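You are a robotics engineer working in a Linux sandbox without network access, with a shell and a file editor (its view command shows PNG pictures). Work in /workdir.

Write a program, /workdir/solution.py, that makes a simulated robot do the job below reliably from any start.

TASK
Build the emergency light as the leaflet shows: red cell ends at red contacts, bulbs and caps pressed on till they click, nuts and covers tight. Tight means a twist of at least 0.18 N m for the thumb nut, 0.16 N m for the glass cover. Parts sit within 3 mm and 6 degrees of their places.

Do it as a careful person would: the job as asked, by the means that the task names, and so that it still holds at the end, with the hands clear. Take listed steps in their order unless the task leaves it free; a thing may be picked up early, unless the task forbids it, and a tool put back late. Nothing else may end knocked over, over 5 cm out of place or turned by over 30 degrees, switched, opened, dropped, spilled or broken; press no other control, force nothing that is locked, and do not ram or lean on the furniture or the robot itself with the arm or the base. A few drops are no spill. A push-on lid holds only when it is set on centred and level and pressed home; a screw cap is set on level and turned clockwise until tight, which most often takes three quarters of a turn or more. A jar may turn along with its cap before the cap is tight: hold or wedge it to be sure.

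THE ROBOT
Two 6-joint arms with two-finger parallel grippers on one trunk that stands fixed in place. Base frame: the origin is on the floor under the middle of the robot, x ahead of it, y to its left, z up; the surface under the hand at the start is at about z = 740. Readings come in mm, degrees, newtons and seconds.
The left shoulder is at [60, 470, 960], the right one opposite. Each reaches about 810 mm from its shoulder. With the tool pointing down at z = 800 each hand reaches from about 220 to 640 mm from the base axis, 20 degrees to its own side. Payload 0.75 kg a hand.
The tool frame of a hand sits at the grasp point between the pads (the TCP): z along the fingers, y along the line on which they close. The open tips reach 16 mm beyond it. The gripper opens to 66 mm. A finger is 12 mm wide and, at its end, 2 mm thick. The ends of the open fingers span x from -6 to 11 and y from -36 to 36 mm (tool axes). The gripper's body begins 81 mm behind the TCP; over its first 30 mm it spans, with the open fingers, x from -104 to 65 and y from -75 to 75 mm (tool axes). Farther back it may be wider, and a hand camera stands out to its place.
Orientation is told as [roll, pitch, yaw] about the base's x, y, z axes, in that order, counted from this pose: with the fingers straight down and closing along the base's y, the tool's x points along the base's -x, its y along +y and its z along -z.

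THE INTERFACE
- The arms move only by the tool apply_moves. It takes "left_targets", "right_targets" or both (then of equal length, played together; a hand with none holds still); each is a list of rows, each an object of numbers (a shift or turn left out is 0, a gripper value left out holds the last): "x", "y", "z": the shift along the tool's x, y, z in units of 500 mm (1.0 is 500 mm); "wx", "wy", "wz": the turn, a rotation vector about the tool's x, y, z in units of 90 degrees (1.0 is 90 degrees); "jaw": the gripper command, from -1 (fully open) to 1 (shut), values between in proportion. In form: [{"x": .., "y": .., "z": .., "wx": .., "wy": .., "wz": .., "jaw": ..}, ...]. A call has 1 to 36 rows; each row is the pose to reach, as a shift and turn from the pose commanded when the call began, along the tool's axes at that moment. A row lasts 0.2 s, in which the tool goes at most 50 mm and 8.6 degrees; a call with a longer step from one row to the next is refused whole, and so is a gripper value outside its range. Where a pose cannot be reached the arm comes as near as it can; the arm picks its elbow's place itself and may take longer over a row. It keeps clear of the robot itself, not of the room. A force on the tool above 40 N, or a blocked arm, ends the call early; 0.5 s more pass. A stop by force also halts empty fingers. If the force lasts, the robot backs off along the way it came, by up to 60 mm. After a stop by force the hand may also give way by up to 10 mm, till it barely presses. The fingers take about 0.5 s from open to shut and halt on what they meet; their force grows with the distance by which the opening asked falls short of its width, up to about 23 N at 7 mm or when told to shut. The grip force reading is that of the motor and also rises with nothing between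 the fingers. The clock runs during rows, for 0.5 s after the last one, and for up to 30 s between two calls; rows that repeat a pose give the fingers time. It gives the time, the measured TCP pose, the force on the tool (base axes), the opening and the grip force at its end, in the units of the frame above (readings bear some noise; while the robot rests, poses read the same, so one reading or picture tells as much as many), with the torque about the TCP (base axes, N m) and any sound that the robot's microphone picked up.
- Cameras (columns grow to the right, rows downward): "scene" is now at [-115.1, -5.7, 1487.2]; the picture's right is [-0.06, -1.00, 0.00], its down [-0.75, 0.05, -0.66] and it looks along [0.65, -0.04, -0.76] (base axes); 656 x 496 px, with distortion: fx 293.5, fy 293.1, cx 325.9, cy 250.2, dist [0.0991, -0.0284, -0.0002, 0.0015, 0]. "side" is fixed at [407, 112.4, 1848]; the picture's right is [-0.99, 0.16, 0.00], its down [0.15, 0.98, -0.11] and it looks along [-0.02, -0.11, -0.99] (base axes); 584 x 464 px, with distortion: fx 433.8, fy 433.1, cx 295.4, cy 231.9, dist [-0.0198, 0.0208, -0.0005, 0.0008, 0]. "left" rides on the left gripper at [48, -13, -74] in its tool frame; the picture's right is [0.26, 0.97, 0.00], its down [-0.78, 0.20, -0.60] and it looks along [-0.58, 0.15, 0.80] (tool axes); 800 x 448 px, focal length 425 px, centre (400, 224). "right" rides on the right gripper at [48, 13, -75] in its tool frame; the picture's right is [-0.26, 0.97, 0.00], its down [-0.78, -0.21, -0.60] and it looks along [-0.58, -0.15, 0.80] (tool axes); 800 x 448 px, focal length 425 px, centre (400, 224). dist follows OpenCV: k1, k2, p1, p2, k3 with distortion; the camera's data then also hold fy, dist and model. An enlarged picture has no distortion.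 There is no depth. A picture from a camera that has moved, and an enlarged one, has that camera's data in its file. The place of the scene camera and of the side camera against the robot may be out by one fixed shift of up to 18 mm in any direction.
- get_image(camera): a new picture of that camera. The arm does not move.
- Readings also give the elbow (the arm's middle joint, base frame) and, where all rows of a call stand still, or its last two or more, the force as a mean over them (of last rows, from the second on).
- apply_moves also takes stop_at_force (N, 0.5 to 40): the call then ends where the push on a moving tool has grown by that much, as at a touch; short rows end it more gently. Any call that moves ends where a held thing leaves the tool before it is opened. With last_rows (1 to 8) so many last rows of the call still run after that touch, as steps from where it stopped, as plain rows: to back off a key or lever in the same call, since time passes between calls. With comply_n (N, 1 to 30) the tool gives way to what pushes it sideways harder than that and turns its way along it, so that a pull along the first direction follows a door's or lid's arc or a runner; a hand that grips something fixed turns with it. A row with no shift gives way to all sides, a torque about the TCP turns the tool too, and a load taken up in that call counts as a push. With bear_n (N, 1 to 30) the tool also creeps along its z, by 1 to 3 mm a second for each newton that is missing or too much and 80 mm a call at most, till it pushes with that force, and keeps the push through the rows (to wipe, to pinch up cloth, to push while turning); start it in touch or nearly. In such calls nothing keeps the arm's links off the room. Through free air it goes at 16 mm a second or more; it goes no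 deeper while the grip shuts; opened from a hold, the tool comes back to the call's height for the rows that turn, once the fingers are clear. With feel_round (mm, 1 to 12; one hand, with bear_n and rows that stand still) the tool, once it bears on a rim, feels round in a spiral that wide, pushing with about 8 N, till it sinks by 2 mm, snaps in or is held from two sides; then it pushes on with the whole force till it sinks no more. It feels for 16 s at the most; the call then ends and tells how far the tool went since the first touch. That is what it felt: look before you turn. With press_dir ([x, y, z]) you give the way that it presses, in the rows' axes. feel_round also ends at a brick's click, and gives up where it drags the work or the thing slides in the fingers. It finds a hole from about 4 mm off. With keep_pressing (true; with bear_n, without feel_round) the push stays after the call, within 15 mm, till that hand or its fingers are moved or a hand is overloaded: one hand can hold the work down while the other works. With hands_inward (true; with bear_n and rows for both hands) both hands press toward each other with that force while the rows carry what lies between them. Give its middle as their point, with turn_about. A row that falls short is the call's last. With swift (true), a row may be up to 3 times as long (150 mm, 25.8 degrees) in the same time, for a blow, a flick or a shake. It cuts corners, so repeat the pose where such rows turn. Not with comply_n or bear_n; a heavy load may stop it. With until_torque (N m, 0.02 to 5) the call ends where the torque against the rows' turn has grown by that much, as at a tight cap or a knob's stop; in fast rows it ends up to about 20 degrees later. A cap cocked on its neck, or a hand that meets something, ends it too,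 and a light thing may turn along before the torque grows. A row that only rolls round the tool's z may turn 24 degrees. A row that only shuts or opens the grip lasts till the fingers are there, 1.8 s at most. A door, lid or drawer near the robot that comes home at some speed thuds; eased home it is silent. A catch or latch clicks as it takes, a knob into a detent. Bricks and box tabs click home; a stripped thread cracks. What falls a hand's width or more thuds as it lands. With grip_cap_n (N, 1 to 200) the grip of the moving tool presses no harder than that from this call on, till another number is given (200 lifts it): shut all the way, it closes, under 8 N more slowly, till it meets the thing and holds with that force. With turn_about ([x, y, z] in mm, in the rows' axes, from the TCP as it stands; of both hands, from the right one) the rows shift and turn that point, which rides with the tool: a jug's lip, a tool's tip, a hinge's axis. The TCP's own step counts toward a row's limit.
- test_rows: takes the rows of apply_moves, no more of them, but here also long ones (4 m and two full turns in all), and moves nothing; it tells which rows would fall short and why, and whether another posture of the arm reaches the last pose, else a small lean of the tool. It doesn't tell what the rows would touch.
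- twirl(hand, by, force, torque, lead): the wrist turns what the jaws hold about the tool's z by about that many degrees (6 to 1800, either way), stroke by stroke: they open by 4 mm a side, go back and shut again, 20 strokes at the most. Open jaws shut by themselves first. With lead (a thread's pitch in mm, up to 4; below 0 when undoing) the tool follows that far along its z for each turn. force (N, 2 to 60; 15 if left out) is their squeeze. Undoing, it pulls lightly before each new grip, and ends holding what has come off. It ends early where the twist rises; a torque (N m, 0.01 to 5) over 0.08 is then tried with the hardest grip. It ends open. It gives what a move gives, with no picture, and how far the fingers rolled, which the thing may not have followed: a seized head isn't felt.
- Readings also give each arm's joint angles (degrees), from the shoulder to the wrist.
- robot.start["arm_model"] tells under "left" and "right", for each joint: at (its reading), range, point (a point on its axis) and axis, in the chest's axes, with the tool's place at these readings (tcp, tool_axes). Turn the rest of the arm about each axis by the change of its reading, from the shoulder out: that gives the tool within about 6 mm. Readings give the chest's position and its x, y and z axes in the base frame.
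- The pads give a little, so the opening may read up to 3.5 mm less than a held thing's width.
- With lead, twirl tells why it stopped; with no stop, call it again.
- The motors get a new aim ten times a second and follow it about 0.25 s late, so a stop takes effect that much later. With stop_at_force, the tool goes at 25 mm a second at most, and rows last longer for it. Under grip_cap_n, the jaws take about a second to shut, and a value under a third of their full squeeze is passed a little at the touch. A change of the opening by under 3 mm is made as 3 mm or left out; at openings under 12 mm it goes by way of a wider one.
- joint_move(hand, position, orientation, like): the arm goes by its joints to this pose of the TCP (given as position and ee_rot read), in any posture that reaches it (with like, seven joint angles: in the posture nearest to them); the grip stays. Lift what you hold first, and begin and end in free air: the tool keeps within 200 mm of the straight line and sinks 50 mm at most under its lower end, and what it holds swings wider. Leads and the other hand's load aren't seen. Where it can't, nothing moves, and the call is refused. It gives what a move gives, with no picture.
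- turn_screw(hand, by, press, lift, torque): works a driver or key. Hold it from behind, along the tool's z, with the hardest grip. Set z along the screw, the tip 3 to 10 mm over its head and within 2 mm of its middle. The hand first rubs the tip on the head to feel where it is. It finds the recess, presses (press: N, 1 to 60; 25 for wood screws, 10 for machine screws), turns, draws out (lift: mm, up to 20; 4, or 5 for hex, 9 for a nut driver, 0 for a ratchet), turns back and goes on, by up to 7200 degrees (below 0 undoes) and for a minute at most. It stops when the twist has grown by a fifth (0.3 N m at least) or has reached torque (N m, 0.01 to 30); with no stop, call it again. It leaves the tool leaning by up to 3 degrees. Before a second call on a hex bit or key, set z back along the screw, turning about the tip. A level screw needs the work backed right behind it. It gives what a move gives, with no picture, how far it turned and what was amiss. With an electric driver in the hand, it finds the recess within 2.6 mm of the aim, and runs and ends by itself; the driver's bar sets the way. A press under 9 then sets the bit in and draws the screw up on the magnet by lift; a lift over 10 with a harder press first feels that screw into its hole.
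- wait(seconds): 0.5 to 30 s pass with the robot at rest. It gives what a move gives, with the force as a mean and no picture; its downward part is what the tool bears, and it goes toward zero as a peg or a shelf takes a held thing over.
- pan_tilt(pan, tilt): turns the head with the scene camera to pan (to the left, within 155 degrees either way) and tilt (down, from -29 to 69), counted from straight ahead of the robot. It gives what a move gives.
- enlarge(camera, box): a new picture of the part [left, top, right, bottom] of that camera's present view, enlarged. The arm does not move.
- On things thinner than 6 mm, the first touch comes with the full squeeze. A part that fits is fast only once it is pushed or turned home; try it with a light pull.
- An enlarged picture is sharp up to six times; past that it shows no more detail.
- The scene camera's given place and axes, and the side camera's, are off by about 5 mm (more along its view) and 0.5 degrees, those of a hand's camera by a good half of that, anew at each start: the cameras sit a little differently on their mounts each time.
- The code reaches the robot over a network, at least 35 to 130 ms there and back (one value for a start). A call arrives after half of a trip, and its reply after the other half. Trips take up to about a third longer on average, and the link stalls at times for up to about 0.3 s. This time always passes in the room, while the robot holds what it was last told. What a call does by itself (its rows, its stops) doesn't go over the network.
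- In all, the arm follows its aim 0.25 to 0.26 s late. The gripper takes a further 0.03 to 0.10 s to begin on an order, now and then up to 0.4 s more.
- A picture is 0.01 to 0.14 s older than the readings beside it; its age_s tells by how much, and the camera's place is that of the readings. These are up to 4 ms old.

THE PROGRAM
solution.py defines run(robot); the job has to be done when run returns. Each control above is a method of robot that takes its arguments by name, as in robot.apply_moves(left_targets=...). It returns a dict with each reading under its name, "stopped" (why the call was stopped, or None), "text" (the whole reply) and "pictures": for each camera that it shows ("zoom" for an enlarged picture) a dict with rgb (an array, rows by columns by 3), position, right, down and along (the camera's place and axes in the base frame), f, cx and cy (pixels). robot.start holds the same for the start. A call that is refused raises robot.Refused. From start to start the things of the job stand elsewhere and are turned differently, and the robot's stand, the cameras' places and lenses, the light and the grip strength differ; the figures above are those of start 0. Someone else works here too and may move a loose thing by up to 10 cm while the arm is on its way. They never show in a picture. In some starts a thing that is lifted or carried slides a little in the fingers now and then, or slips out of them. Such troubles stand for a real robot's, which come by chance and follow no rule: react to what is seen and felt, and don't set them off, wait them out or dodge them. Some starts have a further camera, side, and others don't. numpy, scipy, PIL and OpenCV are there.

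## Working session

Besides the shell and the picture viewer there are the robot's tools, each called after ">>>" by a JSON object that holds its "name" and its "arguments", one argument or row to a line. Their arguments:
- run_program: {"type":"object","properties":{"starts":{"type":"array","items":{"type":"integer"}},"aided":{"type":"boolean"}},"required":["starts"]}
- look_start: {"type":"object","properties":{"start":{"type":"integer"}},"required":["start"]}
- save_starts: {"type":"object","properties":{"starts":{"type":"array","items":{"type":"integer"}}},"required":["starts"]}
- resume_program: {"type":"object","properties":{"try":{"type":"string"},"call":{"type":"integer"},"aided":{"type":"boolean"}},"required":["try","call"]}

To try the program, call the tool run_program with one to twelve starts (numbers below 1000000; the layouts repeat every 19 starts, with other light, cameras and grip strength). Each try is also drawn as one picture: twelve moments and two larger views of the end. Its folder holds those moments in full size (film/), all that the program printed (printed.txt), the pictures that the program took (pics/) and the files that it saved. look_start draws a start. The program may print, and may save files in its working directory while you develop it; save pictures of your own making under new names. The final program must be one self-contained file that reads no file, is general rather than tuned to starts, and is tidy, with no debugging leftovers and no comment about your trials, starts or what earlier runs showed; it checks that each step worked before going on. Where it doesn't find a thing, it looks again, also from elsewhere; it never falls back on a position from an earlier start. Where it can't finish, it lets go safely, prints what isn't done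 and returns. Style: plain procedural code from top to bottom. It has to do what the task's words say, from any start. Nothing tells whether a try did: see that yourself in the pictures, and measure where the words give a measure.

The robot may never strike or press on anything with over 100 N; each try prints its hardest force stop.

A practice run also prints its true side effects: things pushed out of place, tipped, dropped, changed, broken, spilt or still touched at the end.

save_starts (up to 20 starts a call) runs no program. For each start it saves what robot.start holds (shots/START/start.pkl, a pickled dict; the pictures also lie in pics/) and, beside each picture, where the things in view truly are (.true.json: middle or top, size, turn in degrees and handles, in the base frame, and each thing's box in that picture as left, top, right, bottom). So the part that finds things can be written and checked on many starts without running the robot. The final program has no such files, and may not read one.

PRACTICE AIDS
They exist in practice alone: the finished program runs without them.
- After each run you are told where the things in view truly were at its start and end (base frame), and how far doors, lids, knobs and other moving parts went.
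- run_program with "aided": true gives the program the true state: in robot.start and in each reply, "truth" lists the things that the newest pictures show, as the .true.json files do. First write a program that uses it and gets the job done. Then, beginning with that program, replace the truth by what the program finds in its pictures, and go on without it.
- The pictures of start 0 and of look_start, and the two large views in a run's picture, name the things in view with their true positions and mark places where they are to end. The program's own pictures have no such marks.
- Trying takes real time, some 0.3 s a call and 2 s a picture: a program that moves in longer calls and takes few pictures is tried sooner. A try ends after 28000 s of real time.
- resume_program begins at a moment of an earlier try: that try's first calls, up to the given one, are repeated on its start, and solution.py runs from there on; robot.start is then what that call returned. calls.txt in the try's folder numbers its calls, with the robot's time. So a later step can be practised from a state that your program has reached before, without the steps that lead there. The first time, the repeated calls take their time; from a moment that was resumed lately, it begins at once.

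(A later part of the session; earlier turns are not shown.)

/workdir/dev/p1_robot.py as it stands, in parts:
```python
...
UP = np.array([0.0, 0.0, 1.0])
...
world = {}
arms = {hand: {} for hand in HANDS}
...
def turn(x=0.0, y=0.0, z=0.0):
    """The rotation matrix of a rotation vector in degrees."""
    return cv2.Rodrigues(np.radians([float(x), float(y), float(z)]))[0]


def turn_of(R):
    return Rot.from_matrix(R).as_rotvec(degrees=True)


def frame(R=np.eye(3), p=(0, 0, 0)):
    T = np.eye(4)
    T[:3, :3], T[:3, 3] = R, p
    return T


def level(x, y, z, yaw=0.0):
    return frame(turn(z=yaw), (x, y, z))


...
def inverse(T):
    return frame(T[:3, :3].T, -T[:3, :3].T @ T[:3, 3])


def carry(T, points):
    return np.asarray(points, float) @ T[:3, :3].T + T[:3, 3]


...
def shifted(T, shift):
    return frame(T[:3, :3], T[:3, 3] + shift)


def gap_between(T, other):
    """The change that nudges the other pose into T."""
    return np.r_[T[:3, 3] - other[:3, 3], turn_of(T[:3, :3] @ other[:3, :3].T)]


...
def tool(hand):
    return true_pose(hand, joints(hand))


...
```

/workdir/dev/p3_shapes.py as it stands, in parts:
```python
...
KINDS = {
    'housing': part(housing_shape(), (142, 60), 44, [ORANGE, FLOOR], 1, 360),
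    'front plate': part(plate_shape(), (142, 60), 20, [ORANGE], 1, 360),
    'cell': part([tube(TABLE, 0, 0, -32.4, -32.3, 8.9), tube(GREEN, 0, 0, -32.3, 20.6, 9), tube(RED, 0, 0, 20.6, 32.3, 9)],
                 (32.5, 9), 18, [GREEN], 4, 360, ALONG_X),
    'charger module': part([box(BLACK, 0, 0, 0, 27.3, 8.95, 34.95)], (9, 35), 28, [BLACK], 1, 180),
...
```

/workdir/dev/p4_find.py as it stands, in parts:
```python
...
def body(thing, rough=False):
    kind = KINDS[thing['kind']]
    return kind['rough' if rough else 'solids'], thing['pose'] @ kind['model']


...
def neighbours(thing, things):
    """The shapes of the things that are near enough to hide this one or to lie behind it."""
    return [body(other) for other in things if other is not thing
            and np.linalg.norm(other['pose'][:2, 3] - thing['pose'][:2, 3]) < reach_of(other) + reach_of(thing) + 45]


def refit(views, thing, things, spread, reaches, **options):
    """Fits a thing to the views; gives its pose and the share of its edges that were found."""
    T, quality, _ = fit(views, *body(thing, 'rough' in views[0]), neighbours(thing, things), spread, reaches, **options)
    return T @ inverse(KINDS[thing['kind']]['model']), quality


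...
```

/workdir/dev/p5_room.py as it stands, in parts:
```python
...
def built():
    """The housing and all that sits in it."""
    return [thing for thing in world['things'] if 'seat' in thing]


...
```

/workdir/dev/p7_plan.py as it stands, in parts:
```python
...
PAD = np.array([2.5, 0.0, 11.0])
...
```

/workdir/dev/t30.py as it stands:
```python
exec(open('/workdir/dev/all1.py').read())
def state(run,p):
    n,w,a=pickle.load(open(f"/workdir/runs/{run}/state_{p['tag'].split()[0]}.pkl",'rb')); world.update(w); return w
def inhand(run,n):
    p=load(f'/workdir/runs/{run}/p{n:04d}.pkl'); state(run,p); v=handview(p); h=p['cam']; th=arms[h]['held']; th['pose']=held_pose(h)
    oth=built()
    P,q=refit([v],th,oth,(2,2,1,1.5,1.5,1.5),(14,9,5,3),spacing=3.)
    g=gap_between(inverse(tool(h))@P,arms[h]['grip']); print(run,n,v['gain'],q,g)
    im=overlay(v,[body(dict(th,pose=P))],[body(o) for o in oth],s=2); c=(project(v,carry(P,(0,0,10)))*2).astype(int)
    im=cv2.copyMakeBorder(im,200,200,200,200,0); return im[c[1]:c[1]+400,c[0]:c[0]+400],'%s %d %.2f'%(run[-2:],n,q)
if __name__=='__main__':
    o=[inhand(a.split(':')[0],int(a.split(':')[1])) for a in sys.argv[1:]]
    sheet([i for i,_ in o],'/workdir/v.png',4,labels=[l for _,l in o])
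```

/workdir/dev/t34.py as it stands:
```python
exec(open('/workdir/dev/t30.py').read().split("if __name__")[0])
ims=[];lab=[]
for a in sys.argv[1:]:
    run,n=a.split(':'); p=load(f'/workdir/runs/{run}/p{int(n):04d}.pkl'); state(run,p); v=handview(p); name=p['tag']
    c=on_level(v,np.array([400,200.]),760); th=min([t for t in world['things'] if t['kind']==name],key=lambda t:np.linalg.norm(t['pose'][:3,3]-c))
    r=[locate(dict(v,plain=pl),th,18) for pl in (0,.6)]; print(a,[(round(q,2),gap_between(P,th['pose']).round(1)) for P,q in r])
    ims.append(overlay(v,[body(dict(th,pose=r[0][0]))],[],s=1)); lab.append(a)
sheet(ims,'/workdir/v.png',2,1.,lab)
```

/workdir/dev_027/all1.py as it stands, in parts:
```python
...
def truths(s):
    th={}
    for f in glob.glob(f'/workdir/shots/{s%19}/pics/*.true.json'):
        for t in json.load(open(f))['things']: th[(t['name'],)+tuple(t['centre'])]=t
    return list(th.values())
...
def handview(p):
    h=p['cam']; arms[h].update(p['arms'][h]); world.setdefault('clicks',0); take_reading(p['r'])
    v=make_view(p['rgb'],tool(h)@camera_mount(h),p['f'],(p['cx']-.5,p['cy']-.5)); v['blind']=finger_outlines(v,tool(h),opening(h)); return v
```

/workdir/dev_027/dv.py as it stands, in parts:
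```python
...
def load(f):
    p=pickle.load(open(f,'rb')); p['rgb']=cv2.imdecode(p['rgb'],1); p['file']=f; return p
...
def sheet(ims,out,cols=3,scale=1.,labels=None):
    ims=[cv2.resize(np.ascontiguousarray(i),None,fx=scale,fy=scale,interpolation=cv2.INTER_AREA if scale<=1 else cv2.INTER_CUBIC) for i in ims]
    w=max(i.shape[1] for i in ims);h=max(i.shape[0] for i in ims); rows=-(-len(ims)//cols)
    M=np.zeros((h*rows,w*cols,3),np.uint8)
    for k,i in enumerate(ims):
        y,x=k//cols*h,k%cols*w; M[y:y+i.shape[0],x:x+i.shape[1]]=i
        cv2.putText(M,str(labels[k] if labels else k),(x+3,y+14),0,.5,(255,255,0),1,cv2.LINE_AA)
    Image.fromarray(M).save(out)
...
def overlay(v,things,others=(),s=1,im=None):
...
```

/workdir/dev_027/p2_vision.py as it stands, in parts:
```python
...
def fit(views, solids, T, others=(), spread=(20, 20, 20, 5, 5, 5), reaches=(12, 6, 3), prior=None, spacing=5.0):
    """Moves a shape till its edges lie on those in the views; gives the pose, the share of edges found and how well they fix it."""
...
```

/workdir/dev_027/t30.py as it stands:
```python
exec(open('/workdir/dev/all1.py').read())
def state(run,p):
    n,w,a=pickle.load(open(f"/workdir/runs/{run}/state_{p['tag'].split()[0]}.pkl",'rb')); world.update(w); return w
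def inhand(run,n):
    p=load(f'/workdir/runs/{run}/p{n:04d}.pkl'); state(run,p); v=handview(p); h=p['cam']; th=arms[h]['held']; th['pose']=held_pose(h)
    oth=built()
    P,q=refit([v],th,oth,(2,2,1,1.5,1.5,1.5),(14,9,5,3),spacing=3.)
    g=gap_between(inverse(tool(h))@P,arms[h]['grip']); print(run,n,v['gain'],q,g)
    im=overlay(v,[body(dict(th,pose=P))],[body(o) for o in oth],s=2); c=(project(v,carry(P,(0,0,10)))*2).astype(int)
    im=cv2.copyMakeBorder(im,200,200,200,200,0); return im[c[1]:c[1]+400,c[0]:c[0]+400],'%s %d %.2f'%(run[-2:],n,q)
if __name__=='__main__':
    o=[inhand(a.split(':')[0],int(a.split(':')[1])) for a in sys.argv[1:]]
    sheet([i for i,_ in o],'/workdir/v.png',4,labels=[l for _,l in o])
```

View /workdir/v.png

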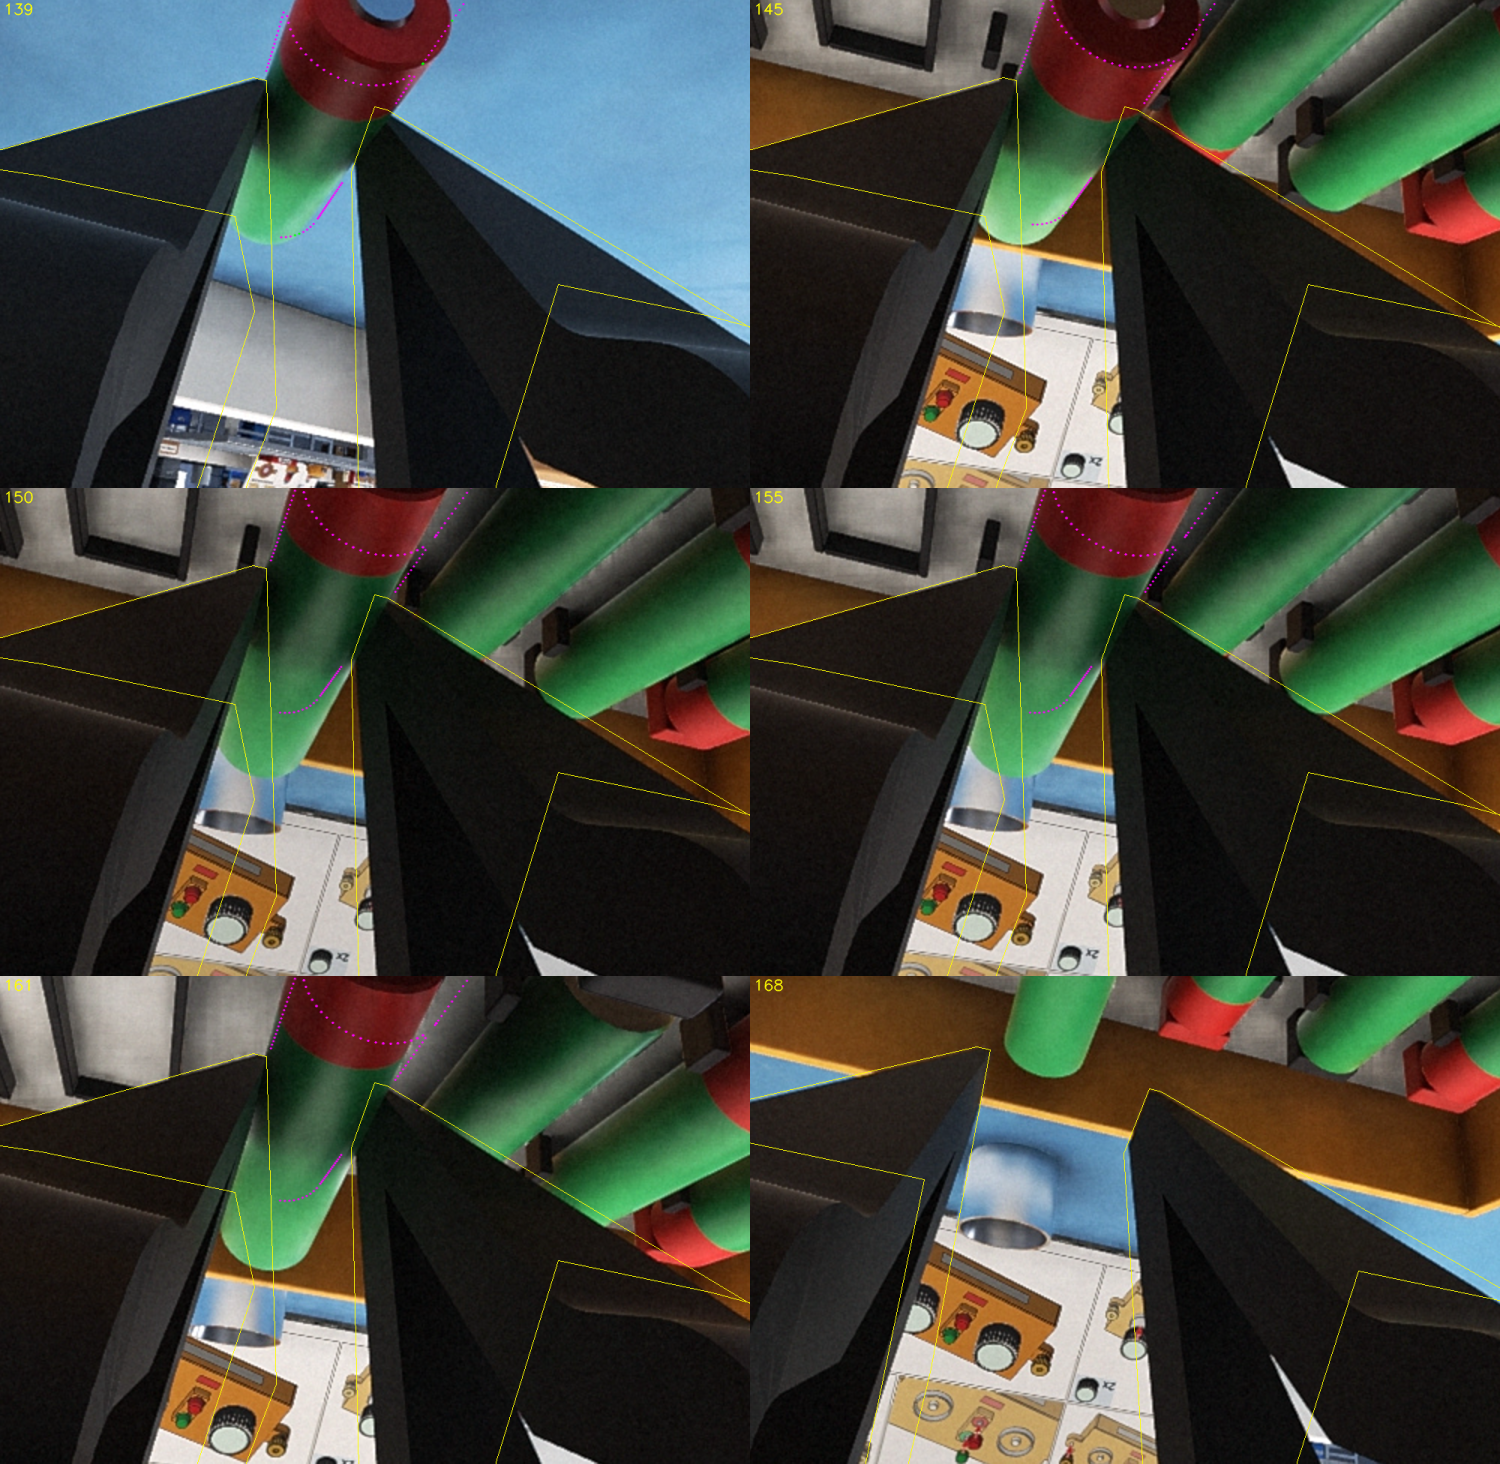

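```bash
cd /workdir; python - <<'E'
exec(open('/workdir/dev/t30.py').read().split("if __name__")[0])
ims=[];lab=[]
for n in (139,142,145,150,155,161):
    p=load(f'/workdir/runs/034_start30/p{n:04d}.pkl'); state('034_start30',p); v=handview(p); h=p['cam']; th=arms[h]['held']
    T=tool(h); g0=inverse(arms[h]['plan']['grip']); res=[]
    for dx in (-6,-3,0,3,6):
      for dz in (-4,0,4):
        for ry in (-20,-10,0,10,20):
            P=frame(p=PAD)@frame(turn(y=ry),(dx,0,dz))@frame(p=-PAD)@g0
            th['pose']=T@P
            P2,q=refit([dict(v,plain=.6)],th,built(),(3,3,3,6,6,6),(12,8,5,3),spacing=3.)
            res.append((q,P2))
    res.sort(key=lambda r:-r[0])
    for q,P2 in res[:3]:
        G=inverse(T)@P2; print(n,round(q,2),(carry(G,(0,0,9))-carry(g0,(0,0,9))).round(1),turn_of(G[:3,:3]@g0[:3,:3].T).round(1))
    th['pose']=res[0][1]; im=overlay(v,[body(th)],[],s=2)
    ims.append(im[0:700,400:1400]); lab.append(str(n))
sheet(ims,'/workdir/v.png',3,.55,lab)
E
```

```text
139 0.96 [-3.2 -0.   7.8] [1.1 0.6 1.7]
139 0.96 [-3.3 -0.1  7.6] [1.2 0.2 1.9]
139 0.7 [-4.4 -0.4  5.2] [ 1.3 -5.1  2.5]
142 0.96 [-3.5 -0.6  6.3] [ 1.6 -1.6  2.6]
142 0.75 [-2.1 -0.2  6.1] [1.  1.2 1.5]
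142 0.72 [-4.4 -0.5  4.2] [ 1.2 -6.4  2.3]
145 0.91 [-3.1 -0.5  6.2] [ 1.5 -1.   2.4]
145 0.84 [ 2.6 -0.2  3.5] [ 2.4 -7.7  4.7]
145 0.82 [-1.3 -0.4  4.5] [1.1 1.6 1.7]
150 0.94 [-3.1  0.1  4.6] [  0.4 -13.5   0.9]
150 0.9 [-3.9 -0.   4.5] [  0.6 -15.9   1.6]
150 0.85 [-2.   0.1  4.2] [  0.1 -11.1   0.2]
155 0.95 [-3.3  0.2  4.8] [  0.4 -13.6   0.8]
155 0.92 [-2.1  0.3  4.7] [ -0.  -10.6  -0. ]
155 0.92 [-4.1 -0.   4.5] [  0.6 -15.9   1.6]
161 0.74 [-5.8  0.5  4.9] [ -0.4 -11.7  -0.7]
161 0.73 [-6.1 -0.1  3.9] [  0.3 -19.    0.8]
161 0.7 [5.7 0.  0.9] [  0.2 -18.2   0.6]
```

View /workdir/v.png

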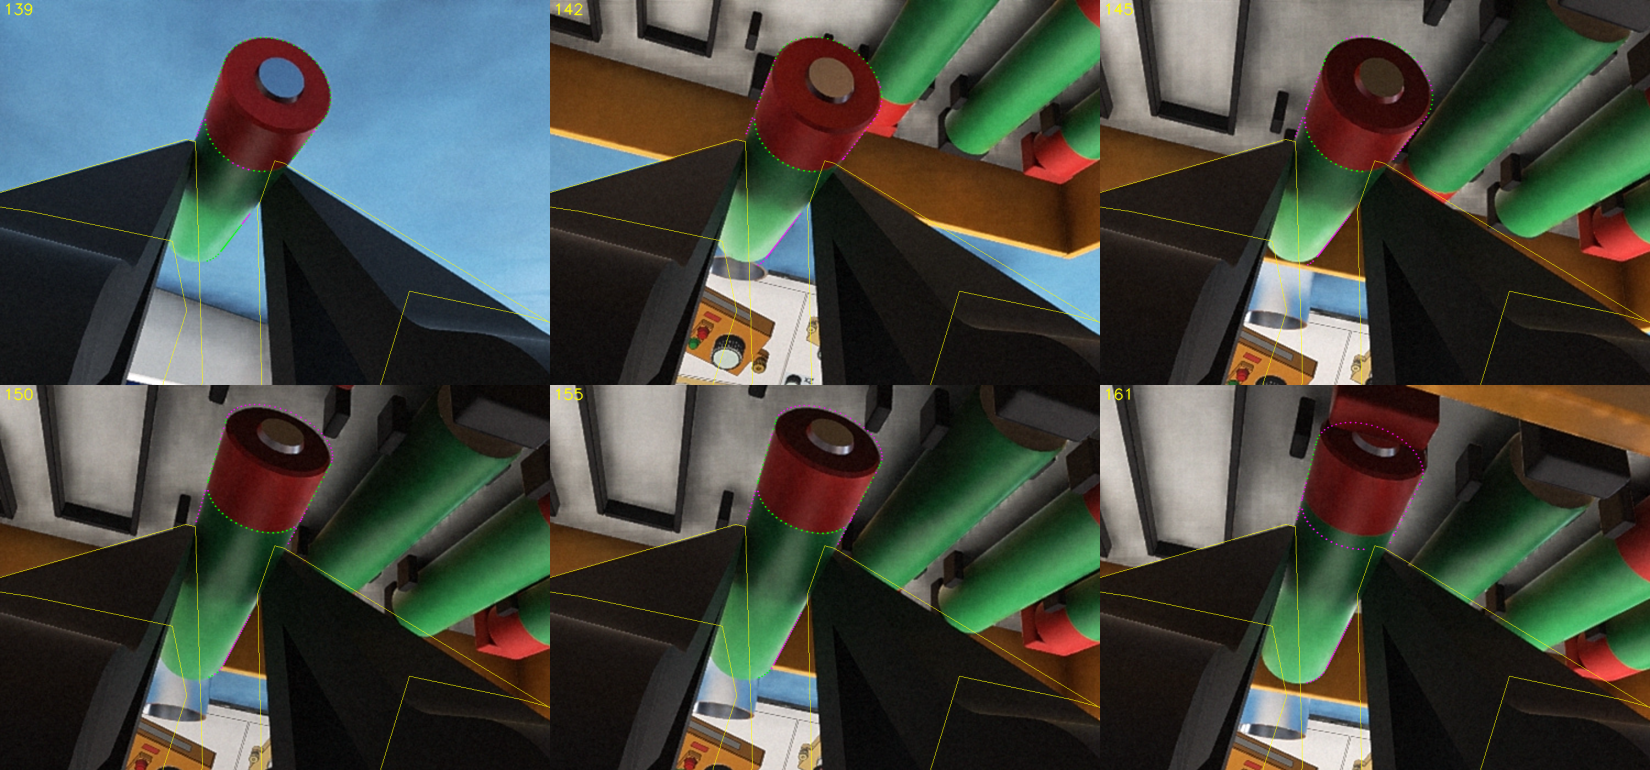

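```bash
cd /workdir; python dev/t34.py 034_start25:505 034_start25:681 034_start25:691 034_start25:791 034_start25:871 034_start30:739
```

```text
034_start25:505 [(0.0, array([0., 0., 0., 0., 0., 0.])), (0.0, array([0., 0., 0., 0., 0., 0.]))]
034_start25:681 [(0.0, array([0., 0., 0., 0., 0., 0.])), (0.0, array([0., 0., 0., 0., 0., 0.]))]
034_start25:691 [(0.0, array([0., 0., 0., 0., 0., 0.])), (0.0, array([0., 0., 0., 0., 0., 0.]))]
034_start25:791 [(0.0, array([0., 0., 0., 0., 0., 0.])), (0.0, array([0., 0., 0., 0., 0., 0.]))]
034_start25:871 [(0.0, array([0., 0., 0., 0., 0., 0.])), (0.0, array([0., 0., 0., 0., 0., 0.]))]
034_start30:739 [(0.49, array([ 2.6,  5.7, -0.1,  0.1, -0. ,  0. ])), (0.49, array([ 2.6,  5.7, -0.1,  0.1, -0. ,  0. ]))]
```

View /workdir/v.png

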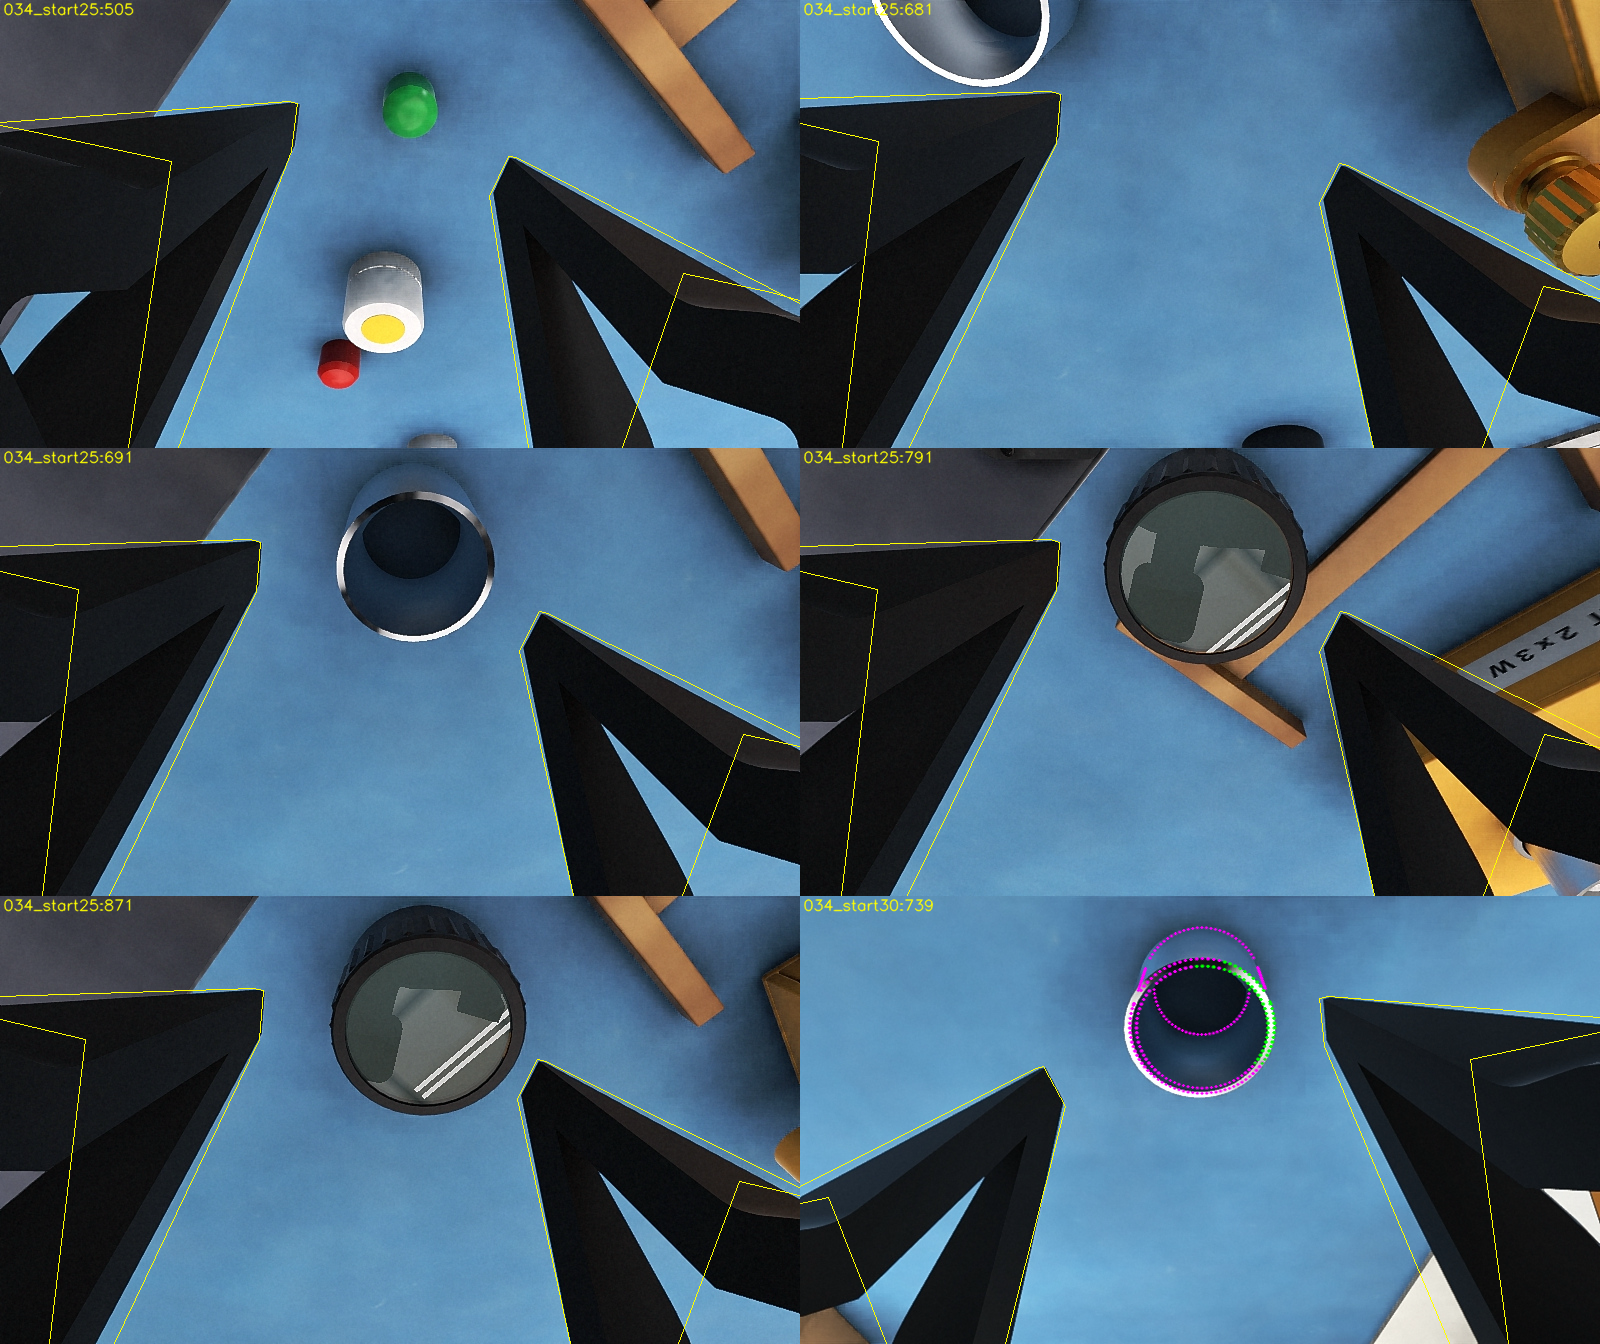

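```bash
cd /workdir; cat dev/all1.py; sed -n 1,60p dev/dv.py; nproc
```

```text
import pickle,glob,json,os,time,sys
for _f in sorted(glob.glob('/workdir/dev/p[0-9]_*.py')): exec(compile(open(_f).read(),_f,'exec'))
exec(open("/workdir/dev/dv.py").read())
def note(*a): print(*a)
np.set_printoptions(precision=2,suppress=True,linewidth=200)
TR5={'left':np.r_[-0.22,0.07,-0.45,0.64,-0.25,-2.78,-3,-.2,-1.6,-2.4,1.9,1.2,0,0,0],'right':np.r_[0.67,0.27,0.14,-2.48,1.98,2.51,7.2,2.6,-1.8,-4.9,-1.6,-2.0,0,0,0]}
def truths(s):
    th={}
    for f in glob.glob(f'/workdir/shots/{s%19}/pics/*.true.json'):
        for t in json.load(open(f))['things']: th[(t['name'],)+tuple(t['centre'])]=t
    return list(th.values())
def oldview(p,trim):
    h=p['cam']; world['reading']=p['r']; arms[h].update(trim=trim[h],mount=inverse(read_pose(h))@camera_pose(p))
    return make_view(p['rgb'],tool(h)@camera_mount(h),p['f'],(p['cx']-.5,p['cy']-.5))
_ov=oldview
def oldview(p,trim):
    v=_ov(p,trim); v['blind']=finger_outlines(v,tool(p['cam']),opening(p['cam'])); return v
def sceneviews(P): return [make_view(p['rgb'],camera_pose(p),p['f'],(p['cx']-.5,p['cy']-.5)) for p in P if p['cam']=='scene']
def handview(p):
    h=p['cam']; arms[h].update(p['arms'][h]); world.setdefault('clicks',0); take_reading(p['r'])
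    v=make_view(p['rgb'],tool(h)@camera_mount(h),p['f'],(p['cx']-.5,p['cy']-.5)); v['blind']=finger_outlines(v,tool(h),opening(h)); return v
import pickle,glob,cv2,numpy as np,os
from PIL import Image
def load(f):
    p=pickle.load(open(f,'rb')); p['rgb']=cv2.imdecode(p['rgb'],1); p['file']=f; return p
def loadrun(d): return [load(f) for f in sorted(glob.glob(d+'/p*.pkl'))]
def sheet(ims,out,cols=3,scale=1.,labels=None):
    ims=[cv2.resize(np.ascontiguousarray(i),None,fx=scale,fy=scale,interpolation=cv2.INTER_AREA if scale<=1 else cv2.INTER_CUBIC) for i in ims]
    w=max(i.shape[1] for i in ims);h=max(i.shape[0] for i in ims); rows=-(-len(ims)//cols)
    M=np.zeros((h*rows,w*cols,3),np.uint8)
    for k,i in enumerate(ims):
        y,x=k//cols*h,k%cols*w; M[y:y+i.shape[0],x:x+i.shape[1]]=i
        cv2.putText(M,str(labels[k] if labels else k),(x+3,y+14),0,.5,(255,255,0),1,cv2.LINE_AA)
    Image.fromarray(M).save(out)
def mkview(p):
    T=frame(np.c_[p['right'],p['down'],p['along']],p['position'])
    T[:3,:3]=Rot.from_matrix(T[:3,:3]).as_matrix()
    return dict(T=T,f=p['f'],c=np.array([p['cx'],p['cy']])-.5,tint=features(p['rgb']),rgb=p['rgb'],blind=[],margin=4)
def overlay(v,things,others=(),s=1,im=None):
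    if im is None: im=cv2.resize(v['rgb'],None,fx=s,fy=s,interpolation=cv2.INTER_CUBIC)
    for k,(solids,T) in enumerate(things):
        pts,n,a,b,*_=visible_edges(v,solids,T,list(others)+things[:k]+things[k+1:],4.0)
        if not len(pts): continue
        u=project(v,carry(T,pts)); o,st=find_edges(v,u,n,a,b,3)
        for q,oo,ss in zip(u,o,st):
            cv2.circle(im,tuple(int(x) for x in ((q+.5)*s-.5)*16),14,(0,255,0) if abs(oo)<1.5 and ss>.15 else (255,0,255),-1,cv2.LINE_AA,4)
    for h in v['blind']: cv2.polylines(im,[(h*s).astype(np.int32)],True,(255,255,0))
    return im
def bundle(views,poses,groups,fn,P,free,reaches,prior=None,spread=(30,30,30,10,10,10)):
    """views[i] uses poses[groups[i]]"""
    P=dict(P); poses=dict(poses); P0=dict(P); keys=sorted(set(groups)); n=len(free); poses0=dict(poses)
    for reach in reaches:
        m=fn(P); data=[]
        for v,g in zip(views,groups):
            T=poses[g]; pts,nr,a,b,rc=visible_edges(v,m,T,v.get('others',[]))
            if len(pts)<5: continue
            u=project(v,carry(T,pts)); o,st=find_edges(v,u,nr,a,b,reach)
            s=m[rc]; d=pts[:,:2]-s[:,1:3]; r=np.linalg.norm(d,axis=1); inner=(s[:,0]==1)&(abs(r-s[:,6])<abs(r-s[:,5]))
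            uv=np.where(s[:,:1]==1,d/r[:,None],d/np.maximum(s[:,5:7],1e-6)); w=(pts[:,2]-s[:,3])/(s[:,4]-s[:,3])
            data.append((v,g,rc,uv,w,inner,nr,(u*nr).sum(1)+o,st))
        def res(d,m,T):
            v,g,rc,uv,w,inner,nr,at,st=d; s=m[rc]
            rad=np.where(s[:,:1]==1,np.where(inner,s[:,6],s[:,5])[:,None],s[:,5:7])
            pts=np.c_[s[:,1:3]+uv*rad,s[:,3]+w*(s[:,4]-s[:,3])]
            return (project(v,carry(T,pts))*nr).sum(1)-at
        for sc in np.geomspace(reach*.7,max(.6,reach*.2),3):
            m=fn(P); ms=[fn(dict(P,**{k:P[k]+.01})) for k in free]
            N=n+6*len(keys); H=np.diag(np.r_[np.full(n,.05),np.tile(np.array(spread,float)**-2,len(keys))]); gr=np.zeros(N); allr=[]
            for d in data:
                T=poses[d[1]]; r=res(d,m,T); allr.append(r[d[8]>.15])
                J=np.stack([res(d,mm,T) for mm in ms]+[res(d,m,nudged(T,.01*e)) for e in np.eye(6)],1); J=(J-r[:,None])/.01
                w=d[8]/(1+(r/sc)**2)**2/sc**2; ix=np.r_[np.arange(n),n+6*keys.index(d[1])+np.arange(6)]
                H[np.ix_(ix,ix)]+=J.T*w@J; gr[ix]+=J.T*w@r
            x=-np.linalg.solve(H,gr)
            for k,dx in zip(free,x): P[k]+=dx
            for j,g in enumerate(keys): poses[g]=nudged(poses[g],x[n+6*j:n+6*j+6])
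        print(reach,'mad %.3f'%np.median(abs(np.concatenate(allr))),end='; ')
    sd=np.sqrt(np.diag(np.linalg.inv(H)))
    print('\n'+', '.join(f'{k}={P[k]:.2f}'+('?' if s>.15 else '') for k,s in zip(free,sd)))
    return P,poses
2
```

```bash
cd /workdir; cat > dev/t35.py <<'E'
exec(open('/workdir/dev/t30.py').read().split("if __name__")[0])
import re
def hovers(run):
    xy=None
    for l in open(f'/workdir/runs/{run}/notes.txt'):
        if '=====' in l: xy=np.array(re.findall(r'\[(.*?)\]',l)[0].split(),float)
        m=re.match(r'(\d+) t\d+ hover (.*) (\d\.\d\d) \[(.*)\]',l)
        if m:
            p=load(f'/workdir/runs/{run}/p{int(m[1]):04d}.pkl'); state(run,p); v=handview(p); name=m[2]
            th=min([t for t in world['things'] if t['kind']==name],key=lambda t:np.linalg.norm(t['pose'][:2,3]-xy))
            if np.linalg.norm(th['pose'][:2,3]-xy)>3:
                if KINDS[name]['fold']: continue
                th['pose']=level(*xy,740)
            yield int(m[1]),p,v,th,float(m[3]),np.array(m[4].split(),float)
if __name__=='__main__':
  for run in sys.argv[1:]:
    for n,p,v,th,q0,g0 in hovers(run):
        kind=KINDS[th['kind']]; others=neighbours(th,world['things']); eye=v['T'][:3,3]; res=[]
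        for dz in (-8,-4,0,4,8):
            P=shifted(th['pose'],(g0[0],g0[1],0))@level(0,0,0,g0[5]); c=P[:3,3]+kind['height']*.7*UP; ray=(c-eye)/(c-eye)[2]; P=shifted(P,ray*dz)
            T,q,_=fit([dict(v,plain=.6)],kind['solids'],P@kind['model'],others,(8,8,5,.5,.5,8),(12,8,5,3)); res.append((q,T@inverse(kind['model'])))
        q,P=max(res,key=lambda r:r[0]); g=gap_between(P,th['pose'])
        print(run[-2:],n,p['cam'][0],th['kind'][:9].ljust(9),'%.2f %.2f'%(q0,q),g0[:3],g[:3].round(1),'z%.1f'%(P[2,3]-740),th['pose'][:2,3].round())
E
python dev/t35.py 034_start25 034_start30
```

```text
25 72 l cell      0.97 0.97 [-2.5 -2.5  0.8] [-4.  -2.5  3.4] z5.2 [551. 357.]
25 93 l cell      0.97 0.97 [-2.4 -2.5  0.5] [-0.6 -2.7 -2.7] z-0.7 [564. 441.]
25 116 l cell      0.82 0.97 [ 0.6  0.4 -1.1] [ 1.6 -1.3 -4.7] z-2.7 [632. 294.]
25 131 l cell      0.83 0.96 [ 1.1 -0.6 -3. ] [ 1.8 -1.5 -5.4] z-3.4 [632. 294.]
25 152 l cell      0.78 0.97 [-1.3 -0.5 -1.4] [-0.3 -1.8 -5.3] z-3.4 [744. 380.]
25 192 l surge mod 0.83 0.94 [-0.9 -1.1 -0.1] [-0.1 -1.4 -1.3] z-1.4 [554. 575.]
25 218 l mains ter 0.89 0.89 [2.  0.4 0. ] [1.9 0.5 0.4] z0.5 [302. 533.]
25 259 l charger m 0.92 0.93 [ 0.5 -0.2  0. ] [-1.   1.9  3.6] z3.5 [425. 375.]
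25 286 l front pla 0.74 0.92 [0.4 1.  0.9] [-0.2  0.7  2. ] z13.1 [335. 133.]
25 311 l thumb nut 0.92 0.93 [0.6 0.2 0.1] [-0.1  0.4  1.9] z1.8 [480. 325.]
25 411 l thumb nut 0.89 0.88 [1.  1.1 0. ] [0.9 1.1 0.3] z0.2 [366. 387.]
25 488 r green cap 0.85 0.92 [-3.8 -2.7  0.1] [-5.3 -3.3  3.2] z3.1 [ 538. -126.]
25 505 l green cap 0.47 0.92 [ 1.7 -1.8  0. ] [-0.5 -0.1  5.9] z5.9 [304.   9.]
25 515 l green cap 0.51 0.90 [1.1 0.4 0. ] [-1.   1.8  5.4] z5.4 [304.   7.]
25 544 l red cap   0.71 0.93 [ 0.8 -1.6  0.1] [-0.9  0.5  2.8] z2.6 [ 369. -103.]
25 576 l bulb      0.75 0.83 [ 0.8 -0.1  0.3] [0.4 0.2 1.2] z1.1 [351. -53.]
25 606 r bulb      0.74 0.83 [-2.1 -2.  -0.2] [-1.6 -1.8 -2.3] z-2.5 [ 468. -135.]
25 627 l bulb      0.81 0.82 [0.7 0.9 0.2] [0.6 1.  0.6] z0.6 [370.  10.]
25 661 r reflector 0.83 0.84 [-3.1 -3.  -0.2] [-3.1 -3.  -0.2] z-0.0 [ 439. -291.]
25 681 l reflector 0.00 0.00 [ -2.9 -19.    0. ] [ -1.8 -22.4  -8. ] z-8.0 [372.  10.]
25 691 l reflector 0.49 0.86 [ 0.  -1.6  0.1] [-0.5 -0.4  3.7] z3.7 [298. -15.]
25 701 l reflector 0.44 0.85 [ 0.6 -0.9  0.2] [-0.2 -0.3  3.7] z3.7 [298. -15.]
25 711 l reflector 0.51 0.87 [ 0.2 -1.7  0.3] [-0.5 -0.4  3.7] z3.7 [298. -15.]
25 731 r reflector 0.87 0.86 [-3.2 -2.6 -0. ] [-3.  -2.5 -0.4] z-0.2 [ 545. -234.]
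25 749 l reflector 0.54 0.87 [ 0.3 -0.5  0.3] [-0.3  0.6  3.5] z3.5 [391.   9.]
25 773 r glass cov 0.89 0.86 [-5.5 -4.8 -0.1] [-2.3 -3.9 -3.2] z-2.3 [ 601. -128.]
25 791 l glass cov 0.49 0.87 [0.8 1.6 0.2] [0.3 1.9 3.1] z3.1 [292. 100.]
25 801 l glass cov 0.54 0.87 [1.1 1.5 0.3] [0.7 1.7 2.8] z2.8 [291. 100.]
25 851 r glass cov 0.53 0.85 [-11.8  -4.3  -0.1] [-4.4 -4.9 -4.2] z-3.6 [ 704. -205.]
25 853 r glass cov 0.60 0.87 [ 1.  -0.5 -0.1] [ 5.8 -0.8 -2.7] z-2.7 [ 692. -209.]
25 871 l glass cov 0.44 0.91 [ 8.2 -0.1  0.2] [ 7.5 -0.   3.5] z3.5 [303.  -0.]
25 883 l glass cov 0.51 0.93 [1.8 1.  0.2] [0.5 1.2 3.6] z3.6 [310.  -1.]
30 69 l cell      0.95 0.97 [-4.7  1.7  0.2] [-5.3  1.6  1.2] z2.9 [510. 195.]
30 91 l cell      0.81 0.90 [-5.   4.1 -1.1] [-5.2  5.3 -5.4] z-3.6 [515. 410.]
30 111 l cell      0.96 0.97 [-3.8  1.5 -0. ] [-4.6  1.5  0.9] z2.7 [502. 153.]
30 131 l cell      0.79 0.96 [-2.4  4.9 -2.4] [-0.2  6.6 -5.8] z-3.9 [667. 233.]
30 171 l surge mod 0.88 0.94 [-4.1  1.8 -0.1] [-3.8  1.6 -1. ] z-1.1 [412. 335.]
30 220 l mains ter 0.88 0.96 [-2.5  0.1  0.2] [-3.   0.5  1.4] z1.4 [380. 161.]
30 291 l charger m 0.85 0.95 [-4.   7.  -0.2] [-2.7  1.2 -3.3] z-3.3 [616. 123.]
30 338 r front pla 0.90 0.89 [-1.1 -0.9  0.2] [-1.1 -0.9  0.3] z10.8 [290. -36.]
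30 376 l thumb nut 0.91 0.92 [-1.8  0.2  0.1] [-2.2  0.6  1.6] z1.5 [323. 157.]
30 449 l thumb nut 0.89 0.94 [-3.   0.   0.1] [-3.   0.   0.1] z-0.0 [271. 262.]
30 470 r thumb nut 0.83 0.84 [-0.5 -0.6 -0. ] [-0.  -0.3 -1.4] z-1.4 [332. -20.]
30 595 r green cap 0.72 0.92 [2.9 0.2 0. ] [ 0.8 -0.2  4.5] z4.6 [ 311. -300.]
30 616 r red cap   0.93 0.93 [3.1 1.2 0.2] [1.8 1.  3. ] z3.0 [ 382. -332.]
30 646 r bulb      0.89 0.87 [2.4 1.7 0.2] [2.2 1.8 0.7] z0.5 [ 429. -322.]
30 679 r bulb      0.77 0.86 [1.2 1.4 0.1] [0.6 0.8 1.3] z1.2 [ 428. -232.]
30 739 r reflector 0.49 0.86 [ 2.6  5.7 -0.1] [1.  4.9 4.5] z4.5 [ 607. -386.]
30 749 r reflector 0.51 0.88 [ 2.9  5.7 -0.3] [0.7 4.8 4.5] z4.5 [ 607. -386.]
30 769 r reflector 0.64 0.77 [-3.3  4.9  0.3] [-4.7  2.9  1.6] z1.7 [620. -15.]
30 790 r glass cov 0.51 0.88 [2.9 3.3 0.3] [1.4 2.9 2.7] z3.6 [ 528. -323.]
30 837 r glass cov 0.51 0.91 [3.8 1.5 0.2] [3.3 2.2 3.3] z4.0 [ 466. -441.]
```

```bash
cd /workdir; python dev/t35.py 034_start22 034_start27 034_start28 034_start39 034_start25 034_start30 > /tmp/h.txt; python - <<'E'
import re,numpy as np,collections
R=[]
for l in open('/tmp/h.txt'):
    m=re.match(r'(\d+) (\d+) (\w) (.{9}) (\S+) (\S+) .* z(\S+) \[(.*)\]',l); xy=np.array(m[8].split(),float)
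    if float(m[6])>.6: R.append((m[1]+m[3],m[4],float(m[5]),float(m[6]),float(m[7])-12*(m[4]=='front pla'),np.linalg.norm(xy-(60,470 if m[3]=='l' else -470))))
    else: print(l,end='')
ks=sorted({r[1] for r in R}); hs=sorted({r[0] for r in R})
A=np.array([[r[1]==k for k in ks]+[r[0]==h for h in hs]+[(r[5]-500)/100] for r in R],float); b=np.array([r[4] for r in R])
reg=np.diag([0]*len(ks)+[.3]*len(hs)+[0]); x=np.linalg.lstsq(np.r_[A,reg],np.r_[b,np.zeros(len(reg))],rcond=None)[0]; res=b-A@x
for i,k in enumerate(ks):
    s=[j for j,r in enumerate(R) if r[1]==k]; print(k,len(s),'bias %.1f sd %.1f'%(x[i],res[s].std()),'q',np.sort([R[j][3] for j in s])[[0,len(s)//2]])
print(dict(zip(hs,x[len(ks):-1].round(1))),x[-1])
E
```

```text
cell      4 bias 2.3 sd 2.0 q [0.93 0.97]
charger m 1 bias -3.7 sd 0.0 q [0.94 0.94]
front pla 1 bias -9.0 sd 0.0 q [0.88 0.88]
mains ter 1 bias -10.6 sd 0.0 q [0.96 0.96]
surge mod 1 bias -10.9 sd 0.0 q [0.81 0.81]
thumb nut 3 bias 2.7 sd 1.5 q [0.75 0.81]
{'22l': np.float64(4.9), '22r': np.float64(-4.9)} 5.603088080400834Traceback (most recent call last):
  File "/workdir/dev/t35.py", line 17, in <module>
    for n,p,v,th,q0,g0 in hovers(run):
                          ~~~~~~^^^^^
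  File "/workdir/dev/t35.py", line 10, in hovers
    th=min([t for t in world['things'] if t['kind']==name],key=lambda t:np.linalg.norm(t['pose'][:2,3]-xy))
ValueError: min() iterable argument is empty
```

```bash
cd /workdir; python - <<'E'
s=open('dev/t35.py').read()
s=s.replace("th=min([t for t in world['things'] if t['kind']==name],key","th=min([t for t in world['things'] if t['kind']==name]+[dict(kind=name,pose=np.eye(4))],key")
s=s.replace("xy=np.array(re.findall(r'\\[(.*?)\\]',l)[0].split(),float)","xy=np.array(re.findall(r'\\[(.*?)\\]',l)[0].split(),float)")
open('dev/t35.py','w').write(s)
open('dev/t36.py','w').write('''
import re,numpy as np,collections
R=[]
for l in open('/tmp/h.txt'):
    m=re.match(r'(\\d+) (\\d+) (\\w) (.{9}) (\\S+) (\\S+) .* z(\\S+) \\[(.*)\\]',l); xy=np.array(m[8].split(),float)
    if float(m[6])>.6: R.append((m[1]+m[3],m[4],float(m[5]),float(m[6]),float(m[7])-12*(m[4]=='front pla'),np.linalg.norm(xy-(60,470 if m[3]=='l' else -470))))
    else: print(l,end='')
ks=sorted({r[1] for r in R}); hs=sorted({r[0] for r in R})
A=np.array([[r[1]==k for k in ks]+[r[0]==h for h in hs]+[(r[5]-500)/100] for r in R],float); b=np.array([r[4] for r in R])
reg=np.diag([0]*len(ks)+[.3]*len(hs)+[0]); x=np.linalg.lstsq(np.r_[A,reg],np.r_[b,np.zeros(len(reg))],rcond=None)[0]; res=b-A@x
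for i,k in enumerate(ks):
    s=[j for j,r in enumerate(R) if r[1]==k]; print(k,len(s),'bias %.1f sd %.1f'%(x[i],res[s].std()),'q',np.sort([R[j][3] for j in s])[[0,len(s)//2]])
print(dict(zip(hs,x[len(ks):-1].round(1).tolist())),x[-1])
''')
E
python dev/t35.py 034_start22 034_start27 034_start28 034_start39 034_start25 034_start30 > /tmp/h.txt; python dev/t36.py
```

```text
25 681 l reflector 0.00 0.00 [ -2.9 -19.    0. ] [ -1.8 -22.4  -8. ] z-8.0 [372.  10.]
bulb      14 bias -0.1 sd 0.6 q [0.8  0.86]
cell      25 bias -0.3 sd 3.4 q [0.88 0.97]
charger m 6 bias -0.2 sd 1.5 q [0.92 0.94]
front pla 7 bias -0.6 sd 1.1 q [0.88 0.9 ]
glass cov 21 bias 1.7 sd 0.7 q [0.85 0.91]
green cap 10 bias 4.4 sd 1.4 q [0.84 0.91]
mains ter 6 bias 0.9 sd 1.4 q [0.89 0.95]
red cap   7 bias 0.7 sd 1.0 q [0.89 0.93]
reflector 18 bias 2.4 sd 0.8 q [0.77 0.86]
surge mod 6 bias -1.8 sd 1.6 q [0.81 0.88]
thumb nut 17 bias 0.1 sd 1.4 q [0.75 0.88]
{'22l': 0.7, '22r': -1.0, '25l': 0.9, '25r': -2.7, '27l': 0.9, '27r': -0.6, '28l': 0.5, '28r': -0.2, '30l': -0.2, '30r': 0.8, '39l': 0.5, '39r': 0.5} -0.5162167196515691
```

```bash
cd /workdir; python - <<'E'
exec(open('/workdir/dev/all1.py').read())
import collections
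S=collections.defaultdict(list)
for s in range(19):
    for t in truths(s): S[t['name']].append(t)
for k,v in S.items(): print(k,len(v),np.median([t['size'] for t in v],0), np.percentile([t['foot_top_z'][0] for t in v],[0,20,50,80,100]),np.median([t['foot_top_z'][1] for t in v]))
E
grep -h closed runs/034*/notes.txt | awk '{print $5,$4}' | sort -n | awk '{a[$1]=a[$1]" "$2} END{for(k in a) print k, substr(a[k],1,200)}'
```

```text
emergency light housing 19 [284. 120.  60.] [740. 740. 740. 740. 740.] 800.0
battery cell 76 [65. 18. 18.] [740. 740. 740. 745. 745.] 758.0
charger module 19 [18. 70. 28.] [740. 740. 740. 740. 740.] 768.0
mains terminal 19 [22. 36. 19.] [740. 740. 740. 740. 740.] 759.0
surge module 19 [22. 28. 24.] [740. 740. 740. 740. 740.] 764.0
front plate 19 [284. 120.  26.] [752. 752. 752. 752. 752.] 778.0
spot reflector 38 [41. 41. 34.] [740. 740. 740. 740. 740.] 774.0
thumb nut 38 [26. 26. 24.] [740. 740. 740. 740. 740.] 764.0
spot bulb 38 [30. 30. 26.] [740. 740. 740. 740. 740.] 766.0
glass cover 19 [57. 57. 40.] [740. 740. 740. 740. 740.] 780.0
57.00  55.10 55.20 55.40 55.40 55.40 55.40 55.40 55.40 55.40 55.50 55.60 55.90 56.00 56.10 56.10 56.10 56.10 56.20 56.20
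41.00  39.70 39.70 39.80 39.80 39.80 39.90 39.90 40.00 40.00 40.00 40.00 40.30 40.30 40.30 40.50
25.60  24.40 24.40 24.50 24.50 24.60 24.70 24.80 24.80 24.80 24.80 24.90 24.90 24.90 25.10 25.20 25.20 25.20 25.20
19.00  17.70 17.80 17.90 18.00 18.00 18.20 18.30
15.00  14.40 14.40 14.50 14.50 14.60 14.60 14.60 14.80
4  3.70 3.70 3.70 3.80 3.80 3.80 3.80 3.90
18  16.50 16.60 16.60 16.60 16.60 16.70 16.70 16.70 16.70 16.70 16.70 16.70 16.70 16.80 16.80 16.80 16.80 16.80 16.80 16.80 16.80 16.80 16.90 16.90 16.90 16.90 17.00 17.00 17.10 17.10 17.10 17.20 17.20
22  20.70 20.70 20.80 20.80 20.80 20.80 20.80 20.80 20.80 20.90 20.90 20.90 21.00 21.10 21.10 21.20
24  23.60 23.60 23.60 23.70 23.70 23.70 23.70 23.80 23.80 23.80 23.80 23.80 23.90 23.90
28  27.00
30  28.10 28.20 28.30 28.30 28.40 28.40 28.50 28.50 28.60 28.60 28.60 28.60 28.60 28.60
```

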